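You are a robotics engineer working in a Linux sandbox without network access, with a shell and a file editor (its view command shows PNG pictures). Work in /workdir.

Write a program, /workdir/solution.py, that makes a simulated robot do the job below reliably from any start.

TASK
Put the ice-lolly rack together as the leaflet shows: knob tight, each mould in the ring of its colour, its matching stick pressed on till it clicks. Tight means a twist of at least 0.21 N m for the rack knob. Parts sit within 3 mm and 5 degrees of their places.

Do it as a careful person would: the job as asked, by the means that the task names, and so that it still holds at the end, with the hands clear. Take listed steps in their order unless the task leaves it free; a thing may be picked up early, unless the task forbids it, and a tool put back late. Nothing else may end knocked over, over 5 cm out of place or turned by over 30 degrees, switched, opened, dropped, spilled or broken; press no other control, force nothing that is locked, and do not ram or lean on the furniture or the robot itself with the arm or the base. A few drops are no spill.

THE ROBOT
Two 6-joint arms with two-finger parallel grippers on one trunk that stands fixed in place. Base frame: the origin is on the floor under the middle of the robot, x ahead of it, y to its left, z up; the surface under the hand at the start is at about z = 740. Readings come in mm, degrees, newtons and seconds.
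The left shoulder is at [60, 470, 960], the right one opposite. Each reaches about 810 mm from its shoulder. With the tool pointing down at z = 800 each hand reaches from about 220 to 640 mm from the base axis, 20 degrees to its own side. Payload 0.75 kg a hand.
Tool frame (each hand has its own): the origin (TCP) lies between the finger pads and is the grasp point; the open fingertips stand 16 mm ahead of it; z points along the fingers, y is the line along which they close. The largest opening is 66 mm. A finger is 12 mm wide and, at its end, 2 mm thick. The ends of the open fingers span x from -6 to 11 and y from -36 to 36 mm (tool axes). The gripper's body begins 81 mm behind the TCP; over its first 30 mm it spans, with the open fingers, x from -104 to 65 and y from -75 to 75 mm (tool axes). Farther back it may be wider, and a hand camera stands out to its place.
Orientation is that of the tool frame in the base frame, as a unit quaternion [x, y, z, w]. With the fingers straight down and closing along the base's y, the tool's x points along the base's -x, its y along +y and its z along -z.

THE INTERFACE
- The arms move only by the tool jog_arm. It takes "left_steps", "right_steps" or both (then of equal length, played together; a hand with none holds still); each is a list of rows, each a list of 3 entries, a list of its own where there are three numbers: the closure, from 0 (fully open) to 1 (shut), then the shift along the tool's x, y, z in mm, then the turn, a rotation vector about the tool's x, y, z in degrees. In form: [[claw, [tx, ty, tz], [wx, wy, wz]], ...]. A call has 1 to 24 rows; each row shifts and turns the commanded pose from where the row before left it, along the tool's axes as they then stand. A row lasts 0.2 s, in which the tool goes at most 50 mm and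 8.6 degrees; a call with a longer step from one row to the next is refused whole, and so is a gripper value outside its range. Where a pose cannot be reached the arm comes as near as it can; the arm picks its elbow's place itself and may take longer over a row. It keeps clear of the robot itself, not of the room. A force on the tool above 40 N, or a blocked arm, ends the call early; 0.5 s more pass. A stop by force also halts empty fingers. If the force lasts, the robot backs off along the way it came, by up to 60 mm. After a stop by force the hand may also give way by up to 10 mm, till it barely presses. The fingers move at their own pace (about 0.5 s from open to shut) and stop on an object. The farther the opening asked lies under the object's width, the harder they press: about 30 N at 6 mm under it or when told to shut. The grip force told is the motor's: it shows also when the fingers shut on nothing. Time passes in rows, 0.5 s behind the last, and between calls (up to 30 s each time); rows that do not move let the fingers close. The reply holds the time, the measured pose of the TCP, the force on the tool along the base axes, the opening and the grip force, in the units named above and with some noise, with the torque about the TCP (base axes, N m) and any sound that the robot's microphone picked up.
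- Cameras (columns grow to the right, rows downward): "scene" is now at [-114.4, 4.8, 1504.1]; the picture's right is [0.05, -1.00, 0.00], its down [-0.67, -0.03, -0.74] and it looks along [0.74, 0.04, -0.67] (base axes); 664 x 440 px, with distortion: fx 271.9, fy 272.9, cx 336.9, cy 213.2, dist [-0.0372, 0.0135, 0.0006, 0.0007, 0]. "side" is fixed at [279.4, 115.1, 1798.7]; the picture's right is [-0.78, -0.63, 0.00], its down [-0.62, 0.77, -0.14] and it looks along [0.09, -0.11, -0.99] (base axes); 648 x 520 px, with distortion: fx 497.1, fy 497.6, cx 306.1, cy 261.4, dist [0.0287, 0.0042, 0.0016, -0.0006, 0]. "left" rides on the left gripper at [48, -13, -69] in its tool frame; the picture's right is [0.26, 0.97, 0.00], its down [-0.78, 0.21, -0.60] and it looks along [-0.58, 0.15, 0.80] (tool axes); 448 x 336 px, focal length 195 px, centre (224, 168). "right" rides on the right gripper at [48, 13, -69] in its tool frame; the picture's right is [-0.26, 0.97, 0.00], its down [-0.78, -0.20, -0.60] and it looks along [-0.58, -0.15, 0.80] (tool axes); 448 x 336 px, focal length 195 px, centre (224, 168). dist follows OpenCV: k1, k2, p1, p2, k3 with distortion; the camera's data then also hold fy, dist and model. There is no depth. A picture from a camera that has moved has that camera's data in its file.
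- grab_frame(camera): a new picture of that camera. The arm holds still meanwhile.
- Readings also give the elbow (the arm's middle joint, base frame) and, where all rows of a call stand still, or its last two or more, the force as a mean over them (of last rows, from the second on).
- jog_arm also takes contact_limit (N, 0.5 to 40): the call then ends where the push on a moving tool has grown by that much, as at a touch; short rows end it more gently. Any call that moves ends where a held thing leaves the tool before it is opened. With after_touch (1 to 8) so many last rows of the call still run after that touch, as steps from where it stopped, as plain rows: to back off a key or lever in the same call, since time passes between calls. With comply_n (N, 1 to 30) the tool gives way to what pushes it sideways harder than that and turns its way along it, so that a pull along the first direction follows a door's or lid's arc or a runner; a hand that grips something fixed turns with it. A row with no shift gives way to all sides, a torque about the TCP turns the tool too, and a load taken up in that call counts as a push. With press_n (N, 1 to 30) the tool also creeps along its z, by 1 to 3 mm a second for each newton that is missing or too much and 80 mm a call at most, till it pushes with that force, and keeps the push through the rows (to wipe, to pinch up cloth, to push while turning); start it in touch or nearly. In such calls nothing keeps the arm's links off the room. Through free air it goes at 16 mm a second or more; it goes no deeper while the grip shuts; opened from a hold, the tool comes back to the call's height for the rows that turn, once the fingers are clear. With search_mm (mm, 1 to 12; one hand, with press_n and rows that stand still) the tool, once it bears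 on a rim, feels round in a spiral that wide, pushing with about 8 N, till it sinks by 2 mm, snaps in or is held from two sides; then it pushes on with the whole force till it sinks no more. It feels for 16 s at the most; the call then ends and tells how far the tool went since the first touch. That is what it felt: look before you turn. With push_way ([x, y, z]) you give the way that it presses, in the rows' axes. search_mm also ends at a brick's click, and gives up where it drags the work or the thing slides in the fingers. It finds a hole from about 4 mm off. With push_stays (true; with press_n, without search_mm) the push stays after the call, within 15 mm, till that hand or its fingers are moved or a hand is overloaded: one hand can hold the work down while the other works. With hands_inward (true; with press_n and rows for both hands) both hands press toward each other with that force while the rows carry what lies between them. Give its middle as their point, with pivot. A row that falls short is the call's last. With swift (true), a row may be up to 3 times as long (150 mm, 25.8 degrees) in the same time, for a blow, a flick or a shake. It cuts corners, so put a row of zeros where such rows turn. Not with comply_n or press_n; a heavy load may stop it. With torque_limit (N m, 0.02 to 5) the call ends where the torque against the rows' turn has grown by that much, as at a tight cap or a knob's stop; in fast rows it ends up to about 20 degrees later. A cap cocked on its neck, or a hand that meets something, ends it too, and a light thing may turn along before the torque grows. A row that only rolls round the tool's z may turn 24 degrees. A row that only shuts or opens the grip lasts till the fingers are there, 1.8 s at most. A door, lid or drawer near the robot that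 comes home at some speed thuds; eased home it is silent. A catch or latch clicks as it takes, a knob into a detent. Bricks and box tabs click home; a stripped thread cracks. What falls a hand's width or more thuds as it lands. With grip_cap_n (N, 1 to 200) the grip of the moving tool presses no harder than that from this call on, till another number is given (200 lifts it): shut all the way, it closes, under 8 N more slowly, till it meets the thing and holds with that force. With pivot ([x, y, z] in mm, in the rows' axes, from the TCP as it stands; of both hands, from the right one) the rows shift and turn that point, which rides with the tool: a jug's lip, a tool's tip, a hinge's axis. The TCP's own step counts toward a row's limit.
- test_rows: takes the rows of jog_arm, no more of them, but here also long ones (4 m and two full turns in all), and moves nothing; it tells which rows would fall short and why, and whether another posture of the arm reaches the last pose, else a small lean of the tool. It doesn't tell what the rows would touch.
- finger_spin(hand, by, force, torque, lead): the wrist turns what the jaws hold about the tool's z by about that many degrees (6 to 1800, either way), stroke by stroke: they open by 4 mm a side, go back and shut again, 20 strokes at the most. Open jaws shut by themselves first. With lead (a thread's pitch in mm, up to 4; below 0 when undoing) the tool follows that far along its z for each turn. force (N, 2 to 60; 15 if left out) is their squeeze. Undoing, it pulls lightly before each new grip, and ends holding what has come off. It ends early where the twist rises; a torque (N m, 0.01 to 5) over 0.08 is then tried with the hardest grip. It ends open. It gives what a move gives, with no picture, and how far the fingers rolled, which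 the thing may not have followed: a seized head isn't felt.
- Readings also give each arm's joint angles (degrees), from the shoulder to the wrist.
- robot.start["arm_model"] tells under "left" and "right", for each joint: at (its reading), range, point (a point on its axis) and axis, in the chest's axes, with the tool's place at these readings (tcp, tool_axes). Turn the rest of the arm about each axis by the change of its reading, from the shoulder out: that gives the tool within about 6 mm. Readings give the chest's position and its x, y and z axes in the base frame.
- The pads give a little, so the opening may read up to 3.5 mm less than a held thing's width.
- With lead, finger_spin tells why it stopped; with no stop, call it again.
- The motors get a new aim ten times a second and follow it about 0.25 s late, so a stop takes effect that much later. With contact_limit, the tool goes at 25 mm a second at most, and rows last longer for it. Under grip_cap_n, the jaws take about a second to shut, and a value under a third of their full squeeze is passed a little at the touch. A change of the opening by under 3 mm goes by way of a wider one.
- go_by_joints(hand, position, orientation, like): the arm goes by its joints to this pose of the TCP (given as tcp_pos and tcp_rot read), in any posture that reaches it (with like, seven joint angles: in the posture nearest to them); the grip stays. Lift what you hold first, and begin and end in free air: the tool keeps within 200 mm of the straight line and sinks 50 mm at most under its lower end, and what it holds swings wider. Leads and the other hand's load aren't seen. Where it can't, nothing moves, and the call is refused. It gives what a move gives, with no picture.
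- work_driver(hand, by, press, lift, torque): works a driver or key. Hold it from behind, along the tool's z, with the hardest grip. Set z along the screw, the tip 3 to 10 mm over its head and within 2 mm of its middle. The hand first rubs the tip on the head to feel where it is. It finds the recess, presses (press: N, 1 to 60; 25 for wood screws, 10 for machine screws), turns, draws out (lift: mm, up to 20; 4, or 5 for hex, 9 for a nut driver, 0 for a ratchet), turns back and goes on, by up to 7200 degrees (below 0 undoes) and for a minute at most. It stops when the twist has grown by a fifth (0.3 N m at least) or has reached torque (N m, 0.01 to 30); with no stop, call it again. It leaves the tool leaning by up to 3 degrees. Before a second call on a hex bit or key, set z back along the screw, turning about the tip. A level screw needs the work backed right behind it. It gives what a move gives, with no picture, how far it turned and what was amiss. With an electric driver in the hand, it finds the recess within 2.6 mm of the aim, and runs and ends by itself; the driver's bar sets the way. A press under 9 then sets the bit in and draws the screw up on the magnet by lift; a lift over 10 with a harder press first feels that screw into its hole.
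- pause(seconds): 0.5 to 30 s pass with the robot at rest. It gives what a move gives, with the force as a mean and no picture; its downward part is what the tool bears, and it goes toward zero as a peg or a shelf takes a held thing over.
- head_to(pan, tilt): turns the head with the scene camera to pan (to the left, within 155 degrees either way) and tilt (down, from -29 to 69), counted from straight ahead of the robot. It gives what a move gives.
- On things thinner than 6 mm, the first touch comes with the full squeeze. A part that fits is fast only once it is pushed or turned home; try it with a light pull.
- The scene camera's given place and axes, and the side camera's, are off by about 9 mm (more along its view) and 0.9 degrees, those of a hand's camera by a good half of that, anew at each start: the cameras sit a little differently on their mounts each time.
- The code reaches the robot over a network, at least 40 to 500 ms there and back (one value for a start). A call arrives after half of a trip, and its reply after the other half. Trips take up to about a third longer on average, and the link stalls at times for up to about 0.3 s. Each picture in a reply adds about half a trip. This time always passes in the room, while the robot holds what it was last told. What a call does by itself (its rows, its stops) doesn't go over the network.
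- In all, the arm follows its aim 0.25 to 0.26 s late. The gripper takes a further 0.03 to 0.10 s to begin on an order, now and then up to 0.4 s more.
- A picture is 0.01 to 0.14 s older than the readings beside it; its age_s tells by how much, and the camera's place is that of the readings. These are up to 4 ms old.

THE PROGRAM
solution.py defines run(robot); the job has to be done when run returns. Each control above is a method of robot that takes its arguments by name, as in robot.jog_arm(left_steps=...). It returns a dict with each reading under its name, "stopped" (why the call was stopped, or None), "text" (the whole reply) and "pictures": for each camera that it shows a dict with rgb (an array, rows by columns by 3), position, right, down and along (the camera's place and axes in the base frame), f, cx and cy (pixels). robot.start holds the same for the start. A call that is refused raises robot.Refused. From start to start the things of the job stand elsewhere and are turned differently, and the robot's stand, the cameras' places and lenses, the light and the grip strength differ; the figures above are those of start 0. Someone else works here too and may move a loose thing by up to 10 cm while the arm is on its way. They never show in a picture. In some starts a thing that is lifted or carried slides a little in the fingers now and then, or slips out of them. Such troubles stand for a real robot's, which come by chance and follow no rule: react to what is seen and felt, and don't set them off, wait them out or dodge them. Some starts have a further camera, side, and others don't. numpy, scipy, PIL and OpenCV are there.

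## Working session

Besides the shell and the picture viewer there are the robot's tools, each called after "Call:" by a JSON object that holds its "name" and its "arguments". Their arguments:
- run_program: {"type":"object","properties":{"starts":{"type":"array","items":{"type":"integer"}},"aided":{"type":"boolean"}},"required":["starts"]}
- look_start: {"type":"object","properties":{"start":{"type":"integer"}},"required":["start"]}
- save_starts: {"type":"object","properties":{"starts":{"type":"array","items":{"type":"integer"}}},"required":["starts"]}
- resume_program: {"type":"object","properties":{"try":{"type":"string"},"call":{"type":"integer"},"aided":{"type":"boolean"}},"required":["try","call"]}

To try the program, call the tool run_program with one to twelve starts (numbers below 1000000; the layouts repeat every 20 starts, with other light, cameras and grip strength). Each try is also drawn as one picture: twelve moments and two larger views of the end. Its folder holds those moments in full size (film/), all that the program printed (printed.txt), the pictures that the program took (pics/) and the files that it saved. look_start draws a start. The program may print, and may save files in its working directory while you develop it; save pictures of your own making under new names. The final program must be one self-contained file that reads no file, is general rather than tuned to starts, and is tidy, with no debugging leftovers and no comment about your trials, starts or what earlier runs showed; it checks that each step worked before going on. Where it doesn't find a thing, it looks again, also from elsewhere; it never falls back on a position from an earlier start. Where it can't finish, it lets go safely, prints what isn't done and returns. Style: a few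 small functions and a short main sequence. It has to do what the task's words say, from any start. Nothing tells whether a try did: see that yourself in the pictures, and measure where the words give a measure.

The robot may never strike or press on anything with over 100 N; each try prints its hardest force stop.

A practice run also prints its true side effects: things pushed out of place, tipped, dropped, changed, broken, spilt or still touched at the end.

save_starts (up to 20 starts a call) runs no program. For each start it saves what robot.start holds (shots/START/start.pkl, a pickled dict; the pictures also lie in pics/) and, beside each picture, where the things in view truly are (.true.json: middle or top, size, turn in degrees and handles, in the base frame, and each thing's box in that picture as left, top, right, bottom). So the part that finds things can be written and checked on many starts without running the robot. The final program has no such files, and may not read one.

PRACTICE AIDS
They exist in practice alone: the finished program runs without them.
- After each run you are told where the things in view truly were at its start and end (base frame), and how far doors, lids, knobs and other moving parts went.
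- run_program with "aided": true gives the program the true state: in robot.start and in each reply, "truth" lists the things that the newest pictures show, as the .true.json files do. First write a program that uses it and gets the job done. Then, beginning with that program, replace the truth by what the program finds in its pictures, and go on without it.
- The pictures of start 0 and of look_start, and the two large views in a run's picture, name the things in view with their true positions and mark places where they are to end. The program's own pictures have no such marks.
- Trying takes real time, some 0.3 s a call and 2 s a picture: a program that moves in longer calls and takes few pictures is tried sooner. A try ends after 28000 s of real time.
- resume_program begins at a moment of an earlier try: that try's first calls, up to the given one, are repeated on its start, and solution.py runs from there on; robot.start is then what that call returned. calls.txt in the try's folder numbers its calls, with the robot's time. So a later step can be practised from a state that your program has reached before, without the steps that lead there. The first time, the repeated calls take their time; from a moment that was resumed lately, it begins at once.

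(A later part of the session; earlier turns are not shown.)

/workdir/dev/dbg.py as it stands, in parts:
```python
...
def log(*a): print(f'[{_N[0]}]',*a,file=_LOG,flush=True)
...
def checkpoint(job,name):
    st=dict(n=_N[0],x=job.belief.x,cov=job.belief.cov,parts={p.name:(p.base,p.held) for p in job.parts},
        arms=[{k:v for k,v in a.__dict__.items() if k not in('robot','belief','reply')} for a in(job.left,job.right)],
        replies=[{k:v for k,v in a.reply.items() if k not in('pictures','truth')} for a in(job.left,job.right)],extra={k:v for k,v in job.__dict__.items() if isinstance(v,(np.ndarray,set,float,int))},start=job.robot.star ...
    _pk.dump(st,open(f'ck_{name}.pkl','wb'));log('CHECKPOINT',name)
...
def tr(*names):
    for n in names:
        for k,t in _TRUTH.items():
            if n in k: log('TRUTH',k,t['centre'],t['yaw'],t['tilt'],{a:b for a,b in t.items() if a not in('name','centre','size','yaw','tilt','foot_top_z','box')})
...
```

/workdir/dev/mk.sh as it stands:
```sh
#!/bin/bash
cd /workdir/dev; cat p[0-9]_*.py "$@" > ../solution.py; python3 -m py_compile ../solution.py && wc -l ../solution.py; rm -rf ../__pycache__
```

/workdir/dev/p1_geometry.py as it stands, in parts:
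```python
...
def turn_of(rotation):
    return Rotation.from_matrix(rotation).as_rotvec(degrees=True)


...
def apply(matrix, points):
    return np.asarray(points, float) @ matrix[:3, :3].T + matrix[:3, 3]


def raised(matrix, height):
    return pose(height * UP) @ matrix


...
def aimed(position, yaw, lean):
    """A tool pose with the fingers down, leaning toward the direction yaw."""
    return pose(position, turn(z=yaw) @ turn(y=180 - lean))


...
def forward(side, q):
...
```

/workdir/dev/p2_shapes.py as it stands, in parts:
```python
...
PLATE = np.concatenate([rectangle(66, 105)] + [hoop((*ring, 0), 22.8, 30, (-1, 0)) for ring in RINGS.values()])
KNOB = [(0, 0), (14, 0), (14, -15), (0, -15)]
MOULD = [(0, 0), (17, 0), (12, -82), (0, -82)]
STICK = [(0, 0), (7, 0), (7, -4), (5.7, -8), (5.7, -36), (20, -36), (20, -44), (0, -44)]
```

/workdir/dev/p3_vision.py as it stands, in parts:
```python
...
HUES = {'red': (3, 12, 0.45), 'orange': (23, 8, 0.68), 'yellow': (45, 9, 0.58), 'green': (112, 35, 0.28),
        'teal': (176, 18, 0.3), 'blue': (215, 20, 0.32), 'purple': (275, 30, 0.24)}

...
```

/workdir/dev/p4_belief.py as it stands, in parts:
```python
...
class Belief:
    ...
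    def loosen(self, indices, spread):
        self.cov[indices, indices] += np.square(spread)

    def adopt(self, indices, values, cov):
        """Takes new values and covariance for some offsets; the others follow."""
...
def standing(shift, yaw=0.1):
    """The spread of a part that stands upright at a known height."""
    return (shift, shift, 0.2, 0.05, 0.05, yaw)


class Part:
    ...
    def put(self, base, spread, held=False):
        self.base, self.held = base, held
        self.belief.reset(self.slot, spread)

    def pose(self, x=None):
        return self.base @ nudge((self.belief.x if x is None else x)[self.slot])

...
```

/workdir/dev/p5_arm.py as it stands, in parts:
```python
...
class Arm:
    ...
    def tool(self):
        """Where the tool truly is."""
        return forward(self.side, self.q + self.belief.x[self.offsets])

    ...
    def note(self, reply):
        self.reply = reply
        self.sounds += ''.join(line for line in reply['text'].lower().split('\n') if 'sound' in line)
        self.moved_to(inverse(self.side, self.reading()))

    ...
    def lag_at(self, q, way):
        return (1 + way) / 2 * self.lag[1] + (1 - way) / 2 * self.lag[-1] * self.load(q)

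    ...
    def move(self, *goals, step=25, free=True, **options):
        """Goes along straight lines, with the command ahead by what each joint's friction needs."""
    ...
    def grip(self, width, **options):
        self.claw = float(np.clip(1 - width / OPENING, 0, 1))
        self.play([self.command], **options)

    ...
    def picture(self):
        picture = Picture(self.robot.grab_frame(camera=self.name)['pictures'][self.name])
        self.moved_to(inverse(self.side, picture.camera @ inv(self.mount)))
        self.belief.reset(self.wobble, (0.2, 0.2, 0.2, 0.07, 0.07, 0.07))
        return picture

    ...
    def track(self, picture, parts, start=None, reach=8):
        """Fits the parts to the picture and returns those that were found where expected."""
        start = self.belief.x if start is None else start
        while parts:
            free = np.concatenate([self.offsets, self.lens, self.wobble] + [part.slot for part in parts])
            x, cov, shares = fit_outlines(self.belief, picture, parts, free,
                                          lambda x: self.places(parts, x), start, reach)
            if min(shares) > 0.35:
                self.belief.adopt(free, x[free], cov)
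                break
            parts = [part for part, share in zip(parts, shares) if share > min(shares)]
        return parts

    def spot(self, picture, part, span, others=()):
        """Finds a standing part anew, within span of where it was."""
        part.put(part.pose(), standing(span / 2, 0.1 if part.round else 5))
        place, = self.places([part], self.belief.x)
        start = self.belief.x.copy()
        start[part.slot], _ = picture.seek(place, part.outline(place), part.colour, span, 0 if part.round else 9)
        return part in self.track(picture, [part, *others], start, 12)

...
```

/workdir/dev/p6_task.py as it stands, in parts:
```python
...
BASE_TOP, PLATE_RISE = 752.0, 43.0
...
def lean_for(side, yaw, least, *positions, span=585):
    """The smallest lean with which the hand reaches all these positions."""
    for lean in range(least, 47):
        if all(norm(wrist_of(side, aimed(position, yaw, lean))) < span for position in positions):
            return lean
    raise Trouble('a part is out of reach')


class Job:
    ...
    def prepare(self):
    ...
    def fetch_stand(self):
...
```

View /workdir/v/a.png

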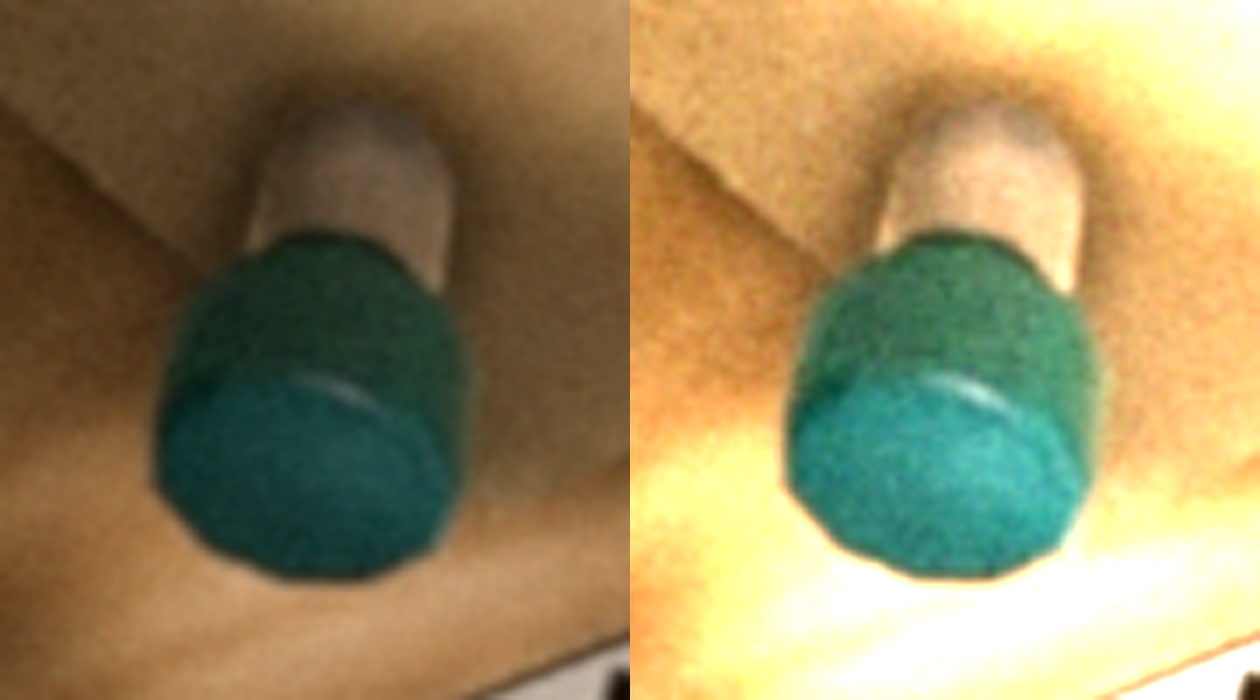

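```bash
cd /workdir/dev; python3 - <<'E'
import re
s=open('p2_shapes.py').read()
s=s.replace("KNOB = [(0, 0), (14, 0), (14, -15), (0, -15)]","KNOB = [(0, 0), (13.4, 0), (13.4, -16), (0, -16)]")
s=s.replace("(12, -82)","(14, -82)")
s=s.replace("STICK = [(0, 0), (7, 0), (7, -4), (5.7, -8), (5.7, -36), (20, -36), (20, -44), (0, -44)]","STICK = [(0, 0), (7.5, 0), (7.5, -4), (6.2, -8), (6.2, -35), (20, -35), (20, -43), (0, -43)]")
open('p2_shapes.py','w').write(s)
s=open('p3_vision.py').read()
s=s.replace("'teal': (176, 18, 0.3)","'teal': (162, 36, 0.28)")
open('p3_vision.py','w').write(s)
s=open('p5_arm.py').read()
s=s.replace("""            if min(shares) > 0.35:
                self.belief.adopt(free, x[free], cov)
                break
            parts = [part for part, share in zip(parts, shares) if share > min(shares)]
""","""            found = [part for part, share in zip(parts, shares) if share > (0.35 if part.round else 0.2)]
            if found == parts:
                self.belief.adopt(free, x[free], cov)
                break
            parts = found
""")
open('p5_arm.py','w').write(s)
E
cat > e6.py <<'E'

def plate_on(j):
        arm, plate, stand = j.left, j.plate, j.stand
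        arm.move(aimed((400, 200, 940), -20, 10), aimed(plate.pose()[:3, 3] + (-70, 33, 140), 0, 10))
        arm.spot(arm.picture(), plate, 60)
        lean=lean_for(1,0,5,apply(plate.pose(),(-42,33,45)),span=590)
        def web(height):
            return plate.pose() @ aimed((-42, 33, height), 0, lean)
        def over(height):
            return raised(stand.pose(), PLATE_RISE + height) @ inv(plate.pose())
        arm.move(web(45))
        arm.track(arm.picture(), [plate]);tr('plate')
        arm.move(web(25),step=5)
        arm.move(web(6), step=5)
        arm.grip(0)
        plate.put(inv(arm.tool()) @ plate.pose(), 2, True)
        arm.move(raised(arm.tool(), 20), step=6, free=False)
        arm.track(arm.picture(), [plate])
        arm.move(raised(arm.tool(), 85), over(85), step=18)
        j.belief.loosen(plate.slot, 0.5)
        arm.track(arm.picture(), [plate, stand])
        for attempt in range(4):
            arm.move(over(35),step=8);arm.move(over(28),step=4)
            j.belief.loosen(plate.slot, 0.5)
            arm.track(arm.picture(), [plate, stand])
            held=plate.pose()
            for h in (23,19,16,13.5,11,8,5,2,-2):
                arm.move(over(h),step=3,free=h>12)
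                if h in (19,8,2,-2):
                    j.belief.loosen(plate.slot, (.2,.2,.3,.3,.5,.1) if h<19 else 0.05)
                    arm.track(arm.picture(), [plate, stand])
                rel=inv(raised(stand.pose(),PLATE_RISE))@arm.tool()@plate.pose()
                log('REL',h,rel[:3,3],turn_of(rel[:3,:3]),turn_of((inv(held)@plate.pose())[:3,:3]))
                if rel[2,3]>h+4: break
            else: break
        arm.grip(52)
        arm.move(raised(arm.tool(), 80), step=12)
        plate.put(raised(stand.pose(), PLATE_RISE), standing(1, 1))
        arm.track(arm.picture(), [plate]);tr('plate','stand')

def knob_over(j):
        arm, knob = j.left, j.knob
        at = knob.pose()[:3, 3]
        arm.move(aimed((450, 150, 940), -40, 20), aimed(at + (-55, 55, 110), -50, 30))
        arm.spot(arm.picture(), knob, 40)
        at = knob.pose()[:3, 3]
        lean = lean_for(1, -52, 25, at + (0, 0, 30), at, span=592)
        arm.move(aimed(knob.pose()[:3, 3] + (-12, 16, 40), -52, lean))
        arm.track(arm.picture(), [knob])
        arm.move(aimed(knob.pose()[:3, 3] + (0, 0, 14), -52, lean),step=6)
        arm.track(arm.picture(), [knob])
        arm.move(aimed(knob.pose()[:3, 3] + (0, 0, -7), -52, lean), step=5)
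        arm.track(arm.picture(), [knob]);tr('knob')
        arm.grip(0)
        knob.put(inv(arm.tool()) @ knob.pose(), (1.5, 1.5, 1.5, 2, 2, 0.1), True)
        arm.move(raised(arm.tool(), 30), step=8, free=False)
        arm.track(arm.picture(), [knob]);tr('knob')
        def over(h):
            g=aimed((0,0,0),-52,lean);return pose(apply(j.plate.pose(),(0,45,h))-apply(g@knob.pose(),(0,0,-38)))@g
        arm.move(aimed(at + (-25, 20, 125), -52, lean), over(85), over(30), step=20)
        arm.track(arm.picture(), [knob, j.plate])
        arm.move(over(10),step=4);arm.track(arm.picture(), [knob, j.plate])
        arm.move(over(4),step=3);arm.move(over(-2),step=3,free=False);arm.track(arm.picture(), [knob, j.plate]);tr('knob')
        arm.grip(52)
        knob.put(pose(apply(j.plate.pose(), (0, 45, 38))), standing(3))
        arm.move(raised(arm.tool(), 45), step=10)

def run(robot):
    j=Job(robot);j.prepare()
    for p in j.parts: log(p.name,p.pose()[:3,3])
    j.fetch_stand();plate_on(j);checkpoint(j,'plate');knob_over(j);checkpoint(j,'knob')
    arm,knob,plate=j.left,j.knob,j.plate
    arm.move(aimed(knob.pose()[:3,3]+(0,0,40),-58,0));arm.track(arm.picture(),[knob,plate]);tr('knob')
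    arm.move(aimed(knob.pose()[:3,3]+(0,0,20),-58,0),step=5);arm.track(arm.picture(),[knob,plate])
    arm.move(aimed(knob.pose()[:3,3]+(0,0,-2),-58,0),step=5);arm.track(arm.picture(),[knob,plate])
    arm.grip(0)
    knob.put(inv(arm.tool()) @ knob.pose(), (1.5, 1.5, 1.5, 2, 2, 0.1), True)
    arm.move(raised(arm.tool(), 32), step=8, free=False);arm.track(arm.picture(),[knob,plate]);tr('knob')
    def over(h):
        g=aimed((0,0,0),-58,0);return pose(apply(plate.pose(),(0,0,h))-apply(g@knob.pose(),(0,0,-38)))@g
    arm.move(over(32),step=8);arm.track(arm.picture(),[knob,plate])
    for h in (26,22,18,15):
        arm.move(over(h),step=3)
    arm.track(arm.picture(),[knob,plate]);tr('knob','stand');checkpoint(j,'over')
    for h in (12,8,4,0):
        arm.move(over(h),step=3,free=False);arm.track(arm.picture(),[knob,plate]);tr('knob')
    checkpoint(j,'on')
    for i in range(4):
        o=robot.finger_spin(hand='left',by=720,force=15,torque=0.26,lead=1.25);arm.note(o);log(arm.tool()[:3,3],arm.q,o['left_ft_torque'],o['clock']);arm.picture();tr('knob','stand')
    arm.claw=.2;arm.command=forward(1,arm.q+arm.lag_at(arm.q,0));arm.move(raised(arm.tool(),80));arm.picture()
E
./mk.sh e6.py dbg.py
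```

```text
775 ../solution.py
```

Call:
{"name": "run_program", "arguments": {"starts": [0,6,10], "aided": true}}

```text
start 0: the program ran to its end; ended at 318 s after 124 calls; force stops 0; side effects: none; picture: runs/008_start0/film.png
truly, at the start (base frame, mm): lolly stand middle [490.0, -4.0, 774.0], turned -91.0 degrees; lolly rack plate middle [627.0, 230.0, 770.0], turned -90.0 degrees; red lolly mould middle [497.0, 230.0, 789.0], turned 180.0 degrees; orange lolly mould middle [427.0, 300.0, 789.0], turned 180.0 degrees; yellow lolly mould middle [497.0, 160.0, 789.0], turned 180.0 degrees; green lolly mould middle [427.0, 160.0, 789.0], turned 180.0 degrees; blue lolly mould middle [497.0, 300.0, 789.0], turned 180.0 degrees; purple lolly mould middle [427.0, 230.0, 789.0], turned 180.0 degrees; rack knob middle [627.0, 85.0, 767.0], turned 180.0 degrees; red lolly stick middle [446.0, -303.0, 807.0], turned 177.0 degrees; orange lolly stick middle [516.0, -307.0, 807.0], turned 177.0 degrees; yellow lolly stick middle [522.0, -167.0, 807.0], turned 177.0 degrees; green lolly stick middle [452.0, -163.0, 807.0], turned 177.0 degrees; blue lolly stick middle [449.0, -233.0, 807.0], turned 177.0 degrees; purple lolly stick middle [519.0, -237.0, 807.0], turned 177.0 degrees; mould board middle [462.0, 230.0, 750.0], turned -90.0 degrees
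truly, at the end (base frame, mm): lolly stand middle [312.0, 8.0, 774.0], turned -93.0 degrees; lolly rack plate middle [313.0, 8.0, 792.0], turned -92.0 degrees; red lolly mould middle [497.0, 230.0, 789.0], turned 180.0 degrees; orange lolly mould middle [427.0, 300.0, 789.0], turned 180.0 degrees; yellow lolly mould middle [497.0, 160.0, 789.0], turned 180.0 degrees; green lolly mould middle [427.0, 160.0, 789.0], turned 180.0 degrees; blue lolly mould middle [497.0, 300.0, 789.0], turned 180.0 degrees; purple lolly mould middle [427.0, 230.0, 789.0], turned 180.0 degrees; rack knob middle [312.0, 8.0, 820.0], turned 100.0 degrees; red lolly stick middle [446.0, -303.0, 807.0], turned 177.0 degrees; orange lolly stick middle [516.0, -307.0, 807.0], turned 177.0 degrees; yellow lolly stick middle [522.0, -167.0, 807.0], turned 177.0 degrees; green lolly stick middle [452.0, -163.0, 807.0], turned 177.0 degrees; blue lolly stick middle [449.0, -233.0, 807.0], turned 177.0 degrees; purple lolly stick middle [519.0, -237.0, 807.0], turned 177.0 degrees; mould board middle [462.0, 230.0, 750.0], turned -90.0 degrees

start 6: the program ran to its end; ended at 174 s after 113 calls; force stops 0; side effects: none; picture: runs/008_start6/film.png
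truly, at the start (base frame, mm): lolly stand middle [527.0, 22.0, 774.0], turned -88.0 degrees; lolly rack plate middle [671.0, 265.0, 770.0], turned -92.0 degrees; red lolly mould middle [537.0, 290.0, 789.0], turned -175.0 degrees; orange lolly mould middle [461.0, 354.0, 789.0], turned -175.0 degrees; yellow lolly mould middle [542.0, 220.0, 789.0], turned -175.0 degrees; green lolly mould middle [472.0, 214.0, 789.0], turned -175.0 degrees; blue lolly mould middle [531.0, 359.0, 789.0], turned -175.0 degrees; purple lolly mould middle [467.0, 284.0, 789.0], turned -175.0 degrees; rack knob middle [667.0, 120.0, 767.0], turned 178.0 degrees; red lolly stick middle [498.0, -283.0, 807.0], turned 171.0 degrees; orange lolly stick middle [567.0, -294.0, 807.0], turned 171.0 degrees; yellow lolly stick middle [588.0, -155.0, 807.0], turned 171.0 degrees; green lolly stick middle [519.0, -145.0, 807.0], turned 171.0 degrees; blue lolly stick middle [508.0, -214.0, 807.0], turned 171.0 degrees; purple lolly stick middle [578.0, -225.0, 807.0], turned 171.0 degrees; stick block middle [543.0, -219.0, 774.0], turned -99.0 degrees
truly, at the end (base frame, mm): lolly stand middle [317.0, -3.0, 774.0], turned -93.0 degrees; lolly rack plate middle [318.0, -2.0, 792.0], turned -93.0 degrees; red lolly mould middle [537.0, 290.0, 789.0], turned -175.0 degrees; orange lolly mould middle [461.0, 354.0, 789.0], turned -175.0 degrees; yellow lolly mould middle [542.0, 220.0, 789.0], turned -175.0 degrees; green lolly mould middle [472.0, 214.0, 789.0], turned -175.0 degrees; blue lolly mould middle [531.0, 359.0, 789.0], turned -175.0 degrees; purple lolly mould middle [467.0, 284.0, 789.0], turned -175.0 degrees; rack knob middle [272.0, 8.0, 771.0], turned 83.0 degrees; red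 lolly stick middle [498.0, -283.0, 807.0], turned 171.0 degrees; orange lolly stick middle [567.0, -294.0, 807.0], turned 171.0 degrees; yellow lolly stick middle [588.0, -155.0, 807.0], turned 171.0 degrees; green lolly stick middle [519.0, -145.0, 807.0], turned 171.0 degrees; blue lolly stick middle [508.0, -214.0, 807.0], turned 171.0 degrees; purple lolly stick middle [578.0, -225.0, 807.0], turned 171.0 degrees; stick block middle [543.0, -219.0, 774.0], turned -99.0 degrees

start 10: the program ran to its end; ended at 278 s after 113 calls; force stops 0; side effects: none; picture: runs/008_start10/film.png
truly, at the start (base frame, mm): lolly stand middle [469.0, -62.0, 774.0], turned -93.0 degrees; lolly rack plate middle [627.0, 180.0, 770.0], turned -90.0 degrees; red lolly mould middle [483.0, 188.0, 789.0], turned -174.0 degrees; orange lolly mould middle [406.0, 249.0, 789.0], turned -174.0 degrees; yellow lolly mould middle [491.0, 118.0, 789.0], turned -174.0 degrees; green lolly mould middle [422.0, 110.0, 789.0], turned -174.0 degrees; blue lolly mould middle [476.0, 257.0, 789.0], turned -174.0 degrees; purple lolly mould middle [414.0, 180.0, 789.0], turned -174.0 degrees; rack knob middle [627.0, 35.0, 767.0], turned 180.0 degrees; red lolly stick middle [474.0, -386.0, 807.0], turned -170.0 degrees; orange lolly stick middle [542.0, -373.0, 807.0], turned -170.0 degrees; yellow lolly stick middle [517.0, -235.0, 807.0], turned -170.0 degrees; green lolly stick middle [449.0, -248.0, 807.0], turned -170.0 degrees; blue lolly stick middle [461.0, -317.0, 807.0], turned -170.0 degrees; purple lolly stick middle [530.0, -304.0, 807.0], turned -170.0 degrees; stick block middle [496.0, -311.0, 774.0], turned -80.0 degrees
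truly, at the end (base frame, mm): lolly stand middle [307.0, -7.0, 774.0], turned -94.0 degrees; lolly rack plate middle [307.0, -6.0, 792.0], turned -94.0 degrees; red lolly mould middle [487.0, 203.0, 789.0], turned -178.0 degrees; orange lolly mould middle [414.0, 270.0, 789.0], turned -177.0 degrees; yellow lolly mould middle [490.0, 133.0, 789.0], turned -178.0 degrees; green lolly mould middle [420.0, 130.0, 789.0], turned -177.0 degrees; blue lolly mould middle [484.0, 273.0, 789.0], turned -178.0 degrees; purple lolly mould middle [417.0, 200.0, 789.0], turned -178.0 degrees; rack knob middle [307.0, -7.0, 821.0], turned -23.0 degrees; red lolly stick middle [474.0, -386.0, 807.0], turned -170.0 degrees; orange lolly stick middle [542.0, -373.0, 807.0], turned -170.0 degrees; yellow lolly stick middle [517.0, -235.0, 807.0], turned -170.0 degrees; green lolly stick middle [449.0, -248.0, 807.0], turned -170.0 degrees; blue lolly stick middle [461.0, -317.0, 807.0], turned -170.0 degrees; purple lolly stick middle [530.0, -304.0, 807.0], turned -170.0 degrees; mould board middle [452.0, 201.0, 750.0], turned -88.0 degrees
```

```bash
cd /workdir/runs; sed -n '/CHECKPOINT plate/,$p' 008_start0/log.txt | cut -c1-330; grep -h REL 008_start*/log.txt
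```

```text
[69] CHECKPOINT plate
[70] l move [576. 146. 896.] err [2.4 0.5 0.9] [ 0.  -0.3  0.4] way -+-+-- e [-0.11, -0.61, -0.4, 0.43, -0.39, -0.52] F [-16.7, 8.3, -0.4] w 51.8 t 92.2
[71] fit knob 0.77 d[  2.2 -15.3  -2.9] at[634.6  75.5 786. ];
[72] l move [622.6  91.5 826. ] err [-1.2  1.1 -1.4] [ 0.3  0.2 -0. ] way ++-++- e [0.16, -0.46, -0.88, 0.39, 0.12, -0.31] F [-21.2, 12.2, 2.9] w 51.8 t 94.8
[73] fit knob 0.69 d[-0.2  0.1  0.3] at[634.3  75.7 786. ];
[74] l move [634.3  75.7 800. ] err [ 0.6  0.2 -0.5] [0.3 0.2 0. ] way ++--++ e [0.16, -1.14, 0.6, 0.38, -0.87, -0.37] F [-23.7, 14.6, 4.1] w 51.8 t 97.0
[75] fit knob 0.68 d[ 0.4 -0.2  0.5] at[634.5  75.5 786. ];
[76] l move [634.5  75.5 779. ] err [-0.7 -0.3  0.3] [ 0.1  0.3 -0.2] way ++++-- e [0.16, -1.09, 0.85, 0.3, -1.26, -0.27] F [-12.6, 7.9, 5.9] w 51.8 t 99.0
[77] fit knob 0.16 d[ 0.  -0.2  0.4] at[634.6  75.5 786. ];
[77] TRUTH rack knob [627.0, 85.0, 767.0] 180.0 0 {}
[78] l grip (0,) 23.8 29.7 [634.1  75.1 778.8]
[79] l move [634.1  75.1 808.8] err [-0.9 -1.3 -0.2] [-0.1 -0.1 -0.4] way +---++ e [0.08, -3.21, -0.58, -0.07, -0.01, 0.36] F [2.4, -2.0, -7.2] w 23.8 t 101.8
[80] fit knob* 0.19 d[-0.7  0.6 -1.4] at[-2.4  0.5 -5.4][-31.8  -0.1 -47.7];
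[80] TRUTH rack knob [626.0, 84.0, 797.0] 180.0 0 {}
[82] l move [319.9  41.2 855.7] err [-1.8 -0.4  4.6] [-0.5 -0.2 -0.5] way +++--+ e [0.07, -0.24, 0.18, -0.58, -0.55, 0.85] F [-0.3, -2.4, 4.4] w 23.8 t 108.7
[83] fit knob* 0.64 d[ 0.5 -0.8  1.3] at[-5.4  0.5 -6.4][-32.2   0.  -47.4]; plate 0.87 d[ 1.7 -0.2  1.9] at[319.7  -3.3 794.9][ 0.  -0.  -1.3];
[84] l move [319.9  41.9 834.5] err [-0.5  1.   1. ] [-0.1  0.1 -0.3] way -++--+ e [0.02, -0.33, 0.04, -1.49, -0.51, 1.73] F [-0.7, -0.7, 5.1] w 23.8 t 111.0
[85] fit knob* 0.58 d[0.2 0.  0. ] at[-5.5  0.7 -6.4][-32.4   0.1 -47.3]; plate 0.94 d[ 0.5  0.2 -0.1] at[319.7  -3.3 794.9][ 0.  -0.  -1.4];
[86] l move [319.9  41.9 828.5] err [0.  1.  0.7] [-0.  -0.1 -0.3] way ++---+ e [0.23, -0.22, -0.68, -0.87, -0.34, 1.22] F [-3.3, 8.9, 4.4] w 23.8 t 112.7
[87] l move [319.9  41.9 822.5] err [0.5 0.3 0.5] [ 0.  -0.  -0.2] way ++---+ e [0.28, -0.24, -0.57, -1.64, -0.42, 2.13] F [-3.9, 7.8, 5.5] w 23.8 t 113.9
[88] fit knob* 0.46 d[-0.1  0.   0. ] at[-5.5  0.6 -6.4][-32.5  -0.  -47.2]; plate 0.73 d[-0.   0.2 -0. ] at[319.7  -3.3 794.9][ 0.  -0.  -1.3];
[88] TRUTH rack knob [314.0, 51.0, 815.0] -180.0 1 {}
[89] l grip (52,) 51.8 0.1 [320.5  41.5 823.1]
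[90] l move [320.5  41.5 868.1] err [-1.2 -0.2 -2.7] [ 0.1  0.1 -0.4] way +--++- e [0.08, -2.42, -0.68, 0.01, 0.09, 0.22] F [0.4, 1.5, -7.4] w 51.8 t 117.0
[90] CHECKPOINT knob
[91] l move [320.8  41.7 872.9] err [-0.1 -0.4 -0.6] [-0.   0.2  0.2] way -+-++- e [0.01, -0.48, -0.46, -0.1, -0.15, -0.09] F [-9.7, 14.7, -1.2] w 51.8 t 119.2
[92] fit knob 0.56 d[-3.3  2.2  0.4] at[318.4  45.1 832.9]; plate 0.95 d[-0.8 -1.7  0.6] at[319.9  -3.6 794.9][ 0.  -0.  -1.4];
[92] TRUTH rack knob [315.0, 51.0, 814.0] -180.0 0 {}
[93] l move [318.4  45.1 852.9] err [ 2.9  1.8 -2. ] [ 0.4 -0.4 -0.3] way +++--- e [0.33, -0.64, 0.22, -0.19, -0.35, 0.23] F [2.9, -3.8, 4.6] w 51.8 t 121.0
[94] fit knob 0.56 d[-0.   0.  -0.3] at[318.5  45.1 832.9]; plate 0.96 d[-0.1  0.1 -0.4] at[319.9  -3.6 794.9][ 0.  -0.  -1.4];
[95] l move [318.5  45.1 830.9] err [ 1.3 -0.2  0.7] [ 0.1 -0.4  0.3] way ++++-+ e [0.18, -0.58, 0.43, 0.42, -0.48, 0.38] F [3.0, -2.6, 5.0] w 51.8 t 123.1
[96] fit knob 0.44 d[ 0.2  0.2 -0.1] at[318.5  45.1 832.9]; plate 0.94 d[ 0.2  0.2 -0.1] at[320.   -3.6 794.9][ 0.  -0.  -1.4];
[97] l grip (0,) 26.3 29.7 [318.7  44.7 830.3]
[98] l move [318.7  44.7 862.3] err [-0.1 -1.7  0.4] [-0.2  0.1  0.2] way +--+++ e [0.17, -3.08, -0.22, 0.05, -0.12, 0.43] F [-0.5, 1.8, -8.6] w 26.3 t 126.7
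[99] fit knob* 0.61 d[-0.3  0.2 -2.1] at[ 0.8 -0.1 -0.6][  0.2   0.7 -57.3]; plate 0.84 d[-0.3 -0.3  0. ] at[320.   -3.7 794.9][ 0.  -0.  -1.4];
[99] TRUTH rack knob [315.0, 50.0, 847.0] -179.0 0 {}
[100] l move [320.8  -4.  864.3] err [2.1 0.8 0.3] [-0.1 -0.3  0.4] way ++--++ e [0.35, -0.46, -0.68, -0.33, 0.15, 0.29] F [-8.7, 17.7, -0.9] w 26.3 t 128.9
[101] fit knob* 0.66 d[ 0.  -0.1 -0.4] at[ 0.7 -0.1 -0.2][  0.3   0.7 -57.3]; plate 0.87 d[-0.2  0.1 -0.3] at[319.9  -3.6 794.9][ 0.  -0.  -1.4];
[102] l move [320.7  -3.7 858.7] err [-1.  -1.  -1.2] [-0.1  0.1  0.1] way ++++-- e [0.19, -0.61, 0.32, 0.12, -0.23, -0.12] F [1.3, -1.4, 5.3] w 26.3 t 130.5
[103] l move [320.7  -3.7 854.7] err [ 0.   0.8 -2.2] [ 0.3 -0.1 -0.4] way -++--- e [-0.04, -0.76, 0.25, -0.3, -0.3, 0.27] F [-4.2, 7.4, 2.1] w 26.3 t 131.6
[104] l move [320.7  -3.7 850.7] err [-0.4  0.4  0.4] [ 0.   0.1 -0.2] way -+++-+ e [-0.01, -0.53, 0.19, 0.14, -0.37, 0.65] F [1.7, -3.8, 3.9] w 26.3 t 132.4
[105] l move [320.7  -3.7 847.7] err [-0.1  0.3  0.6] [-0.1  0.  -0.2] way -+++-+ e [0.03, -0.41, -0.01, 0.08, -0.2, 0.8] F [1.9, -3.3, 5.0] w 26.3 t 133.5
[106] fit knob* 0.67 d[ 0.2 -0.2 -0.3] at[ 0.5 -0.1  0. ][  0.4   0.4 -57.3]; plate 0.95 d[0.1 0.  0.1] at[319.9  -3.6 794.9][ 0.  -0.  -1.4];
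[106] TRUTH rack knob [317.0, 3.0, 832.0] 180.0 0 {}
[106] TRUTH lolly stand [317.0, 2.0, 774.0] -91.0 0 {}
[106] CHECKPOINT over
[107] l move [320.4  -3.6 844.9] err [ 0.9  0.8 -0.5] [ 0.1 -0.1  0. ] way -++--+ e [0.08, -0.5, 0.11, -0.36, -0.22, 0.72] F [1.5, -3.8, 4.2] w 26.3 t 134.8
[108] fit knob* 0.72 d[ 0.1 -0.  -0.1] at[ 0.4 -0.1  0.1][  0.4   0.2 -57.3]; plate 0.95 d[0.1 0.1 0. ] at[319.9  -3.6 794.9][ 0.  -0.  -1.4];
[108] TRUTH rack knob [317.0, 3.0, 829.0] 180.0 0 {}
[109] l move [320.2  -3.6 841. ] err [1.1 0.5 0.3] [ 0.1 -0.1  0.1] way +++--+ e [0.35, -0.53, 0.32, -0.37, -0.41, 0.61] F [2.0, -3.3, 4.9] w 26.3 t 136.3
[110] fit knob* 0.72 d[ 0.1 -0.  -0.1] at[ 0.3 -0.1  0.2][  0.4   0.1 -57.3]; plate 0.97 d[0.1 0.1 0. ] at[319.9  -3.6 794.9][ 0.  -0.  -1.4];
[110] TRUTH rack knob [317.0, 3.0, 826.0] -180.0 0 {}
[111] l move [320.1  -3.6 837.1] err [ 0.9  0.4 -0.1] [ 0.2 -0.1  0.1] way +++--+ e [0.28, -0.62, 0.41, -0.26, -0.47, 0.59] F [5.8, -10.8, 12.2] w 26.3 t 137.7
[112] fit knob* 0.69 d[ 0.1  0.2 -0.1] at[ 0.3 -0.1  0.3][  0.4   0.  -57.3]; plate 0.97 d[ 0.1  0.4 -0.1] at[319.9  -3.6 794.9][ 0.  -0.  -1.4];
[112] TRUTH rack knob [317.0, 3.0, 821.0] 180.0 0 {}
[113] l move [320.   -3.6 833.2] err [0.9 0.2 3.9] [ 0.1 -0.2  0.1] way ++++-+ e [0.25, -0.27, 0.54, 0.43, -0.85, 0.44] F [5.4, -7.5, 13.4] w 26.3 t 139.1
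[114] fit knob* 0.64 d[ 0.1  0.1 -0.1] at[ 0.3 -0.   0.4][  0.4  -0.1 -57.3]; plate 0.97 d[ 0.1  0.2 -0. ] at[319.9  -3.6 794.9][ 0.  -0.  -1.4];
[114] TRUTH rack knob [317.0, 3.0, 821.0] -180.0 0 {}
[114] CHECKPOINT on
[115] finger_spin {'hand': 'left', 'by': 720, 'force': 15, 'torque': 0.26, 'lead': 1.25} the arm has no room for the strokes ['fingers rolled: 163.0', 'strokes: 5', 'stopped: the arm has no room for the strokes']
[115] [318.   -1.4 839.7] [  62.5   44.3   64.4   -4.7   72.6 -175.4] [0.26, 0.06, 0.05] 168.9
[116] TRUTH rack knob [316.0, 2.0, 821.0] 20.0 0 {}
[116] TRUTH lolly stand [316.0, 2.0, 774.0] -91.0 0 {}
[117] finger_spin {'hand': 'left', 'by': 720, 'force': 15, 'torque': 0.26, 'lead': 1.25} the arm has no room for the strokes ['fingers rolled: 3.0', 'strokes: 3', 'stopped: the arm has no room for the strokes']
[117] [316.5   0.  839.9] [  62.6   44.4   64.2   -5.    73.4 -154.9] [-0.2, -0.23, 0.02] 202.6
[118] TRUTH rack knob [315.0, 4.0, 821.0] 17.0 0 {}
[118] TRUTH lolly stand [315.0, 4.0, 774.0] -91.0 0 {}
[119] finger_spin {'hand': 'left', 'by': 720, 'force': 15, 'torque': 0.26, 'lead': 1.25} the arm has no room for the strokes ['fingers rolled: 187.0', 'strokes: 5', 'stopped: the arm has no room for the strokes']
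[119] [316.4   2.1 836.5] [  62.5   44.7   64.4   -5.    73.5 -153.8] [-0.11, 0.0, 0.07] 252.7
[120] TRUTH rack knob [314.0, 8.0, 820.0] -167.0 0 {}
[120] TRUTH lolly stand [314.0, 8.0, 774.0] -92.0 0 {}
[121] finger_spin {'hand': 'left', 'by': 720, 'force': 15, 'torque': 0.26, 'lead': 1.25} None ['fingers rolled: 95.0', 'strokes: 3']
[121] [319.2   2.2 814.7] [  62.8   46.9   64.7   -6.3   71.3 -153.4] [0.19, 0.13, 0.11] 315.3
[122] TRUTH rack knob [312.0, 8.0, 820.0] 100.0 0 {}
[122] TRUTH lolly stand [312.0, 8.0, 774.0] -93.0 0 {}
[123] l move [319.    1.7 894.7] err [ -2.2   0.2 -10.4] [ 0.9  0.8 -0.6] way +--++- e [0.14, -4.39, -0.51, -0.08, -0.03, 0.57] F [-0.7, 1.6, -8.1] w 52.9 t 317.6
[43] REL 23 [-0.9 -0.8 23.1] [-0.3 -0.  -0.3] [0. 0. 0.]
[45] REL 19 [-0.8 -0.6 19.1] [-0.1  0.1 -0.2] [ 0.  0. -0.]
[46] REL 16 [ 0.1 -1.5 17.4] [-0.2  0.1 -0.2] [ 0.  0. -0.]
[47] REL 13.5 [ 0.7 -1.  14.9] [-0.3 -0.2  0.2] [ 0.  0. -0.]
[48] REL 11 [ 0.9 -1.1 14.7] [-0.3 -0.2 -0. ] [ 0.  0. -0.]
[50] REL 8 [ 0.9 -1.4 14. ] [-0.6 -1.6 -0.1] [-0.1 -1.3  0. ]
[54] REL 23 [ 0.6 -0.1 22.3] [-0.   0.1 -0.3] [ 0.  0. -0.]
[56] REL 19 [ 1.1  0.5 18.9] [ 0.1 -0.   0.3] [-0.1 -0.  -0. ]
[57] REL 16 [-0.1  0.4 15.2] [ 0.1 -0.  -0.1] [-0.1 -0.  -0. ]
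[58] REL 13.5 [-0.5  0.9 13.5] [ 0.2  0.1 -0.1] [-0.1 -0.  -0. ]
[59] REL 11 [-0.2  0.9 10.4] [0.2 0.2 0.1] [-0.1 -0.  -0. ]
[61] REL 8 [-0.5  0.9  8.1] [ 0.3  0.1 -0. ] [-0.1 -0.1 -0. ]
[62] REL 5 [-0.2  1.6  3.2] [0.3 0.1 0.1] [-0.1 -0.1 -0. ]
[64] REL 2 [-0.2  1.4  1. ] [0.3 0.1 0.1] [-0.1 -0.1 -0. ]
[66] REL -2 [-0.1  1.1 -2.9] [0.2 0.1 0.2] [-0.2 -0.1 -0. ]
[43] REL 23 [-0.8 -0.6 22.4] [ 0.  -0.  -0.2] [ 0. -0.  0.]
[45] REL 19 [-0.8 -0.  19.2] [-0.2 -0.1 -0. ] [-0.  0. -0.]
[46] REL 16 [ 0.5 -1.  17.7] [-0.1  0.1  0.2] [-0.  0. -0.]
[47] REL 13.5 [-0.   0.4 12.8] [ 0.1 -0.1 -0.3] [-0.  0. -0.]
[48] REL 11 [-0.  -0.4 10.9] [ 0.1  0.1 -0.2] [-0.  0. -0.]
[50] REL 8 [-0.3  0.1  7.8] [ 0.1  0.1 -0.2] [-0.   0.1  0. ]
[51] REL 5 [-0.2  0.9  4. ] [ 0.3  0.2 -0.2] [-0.   0.1  0. ]
[53] REL 2 [-0.2 -0.1  1.8] [ 0.  -0.  -0.3] [-0.  0.  0.]
[55] REL -2 [-0.4 -0.7  1.6] [-0.1 -0.3 -0.2] [-0.  -0.2  0. ]
[43] REL 23 [-0.2  0.  22.8] [-0.1  0.4  0.2] [ 0.  0. -0.]
[45] REL 19 [-0.1  1.1 19.2] [-0.1 -0.3  0.2] [ 0.  0. -0.]
[46] REL 16 [-0.  -1.1 16.8] [-0.1 -0.3 -0.1] [ 0.  0. -0.]
[47] REL 13.5 [-1.4 -0.2 12.4] [ 0.  -0.  -0.1] [ 0.  0. -0.]
[48] REL 11 [-1.1 -0.9 11.5] [-0.1  0.2 -0.1] [ 0.  0. -0.]
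[50] REL 8 [-0.9 -0.2  9.3] [-0.1  0.1 -0.2] [0.  0.1 0. ]
[51] REL 5 [-0.4  0.2  5.5] [-0.1  0.2 -0.2] [0.  0.1 0. ]
[53] REL 2 [-0.4  0.3  2.4] [-0.   0.1 -0.2] [0.1 0.1 0. ]
[55] REL -2 [-0.3  0.3  1.5] [ 0.  -0.2 -0.2] [ 0.2 -0.1  0. ]
```

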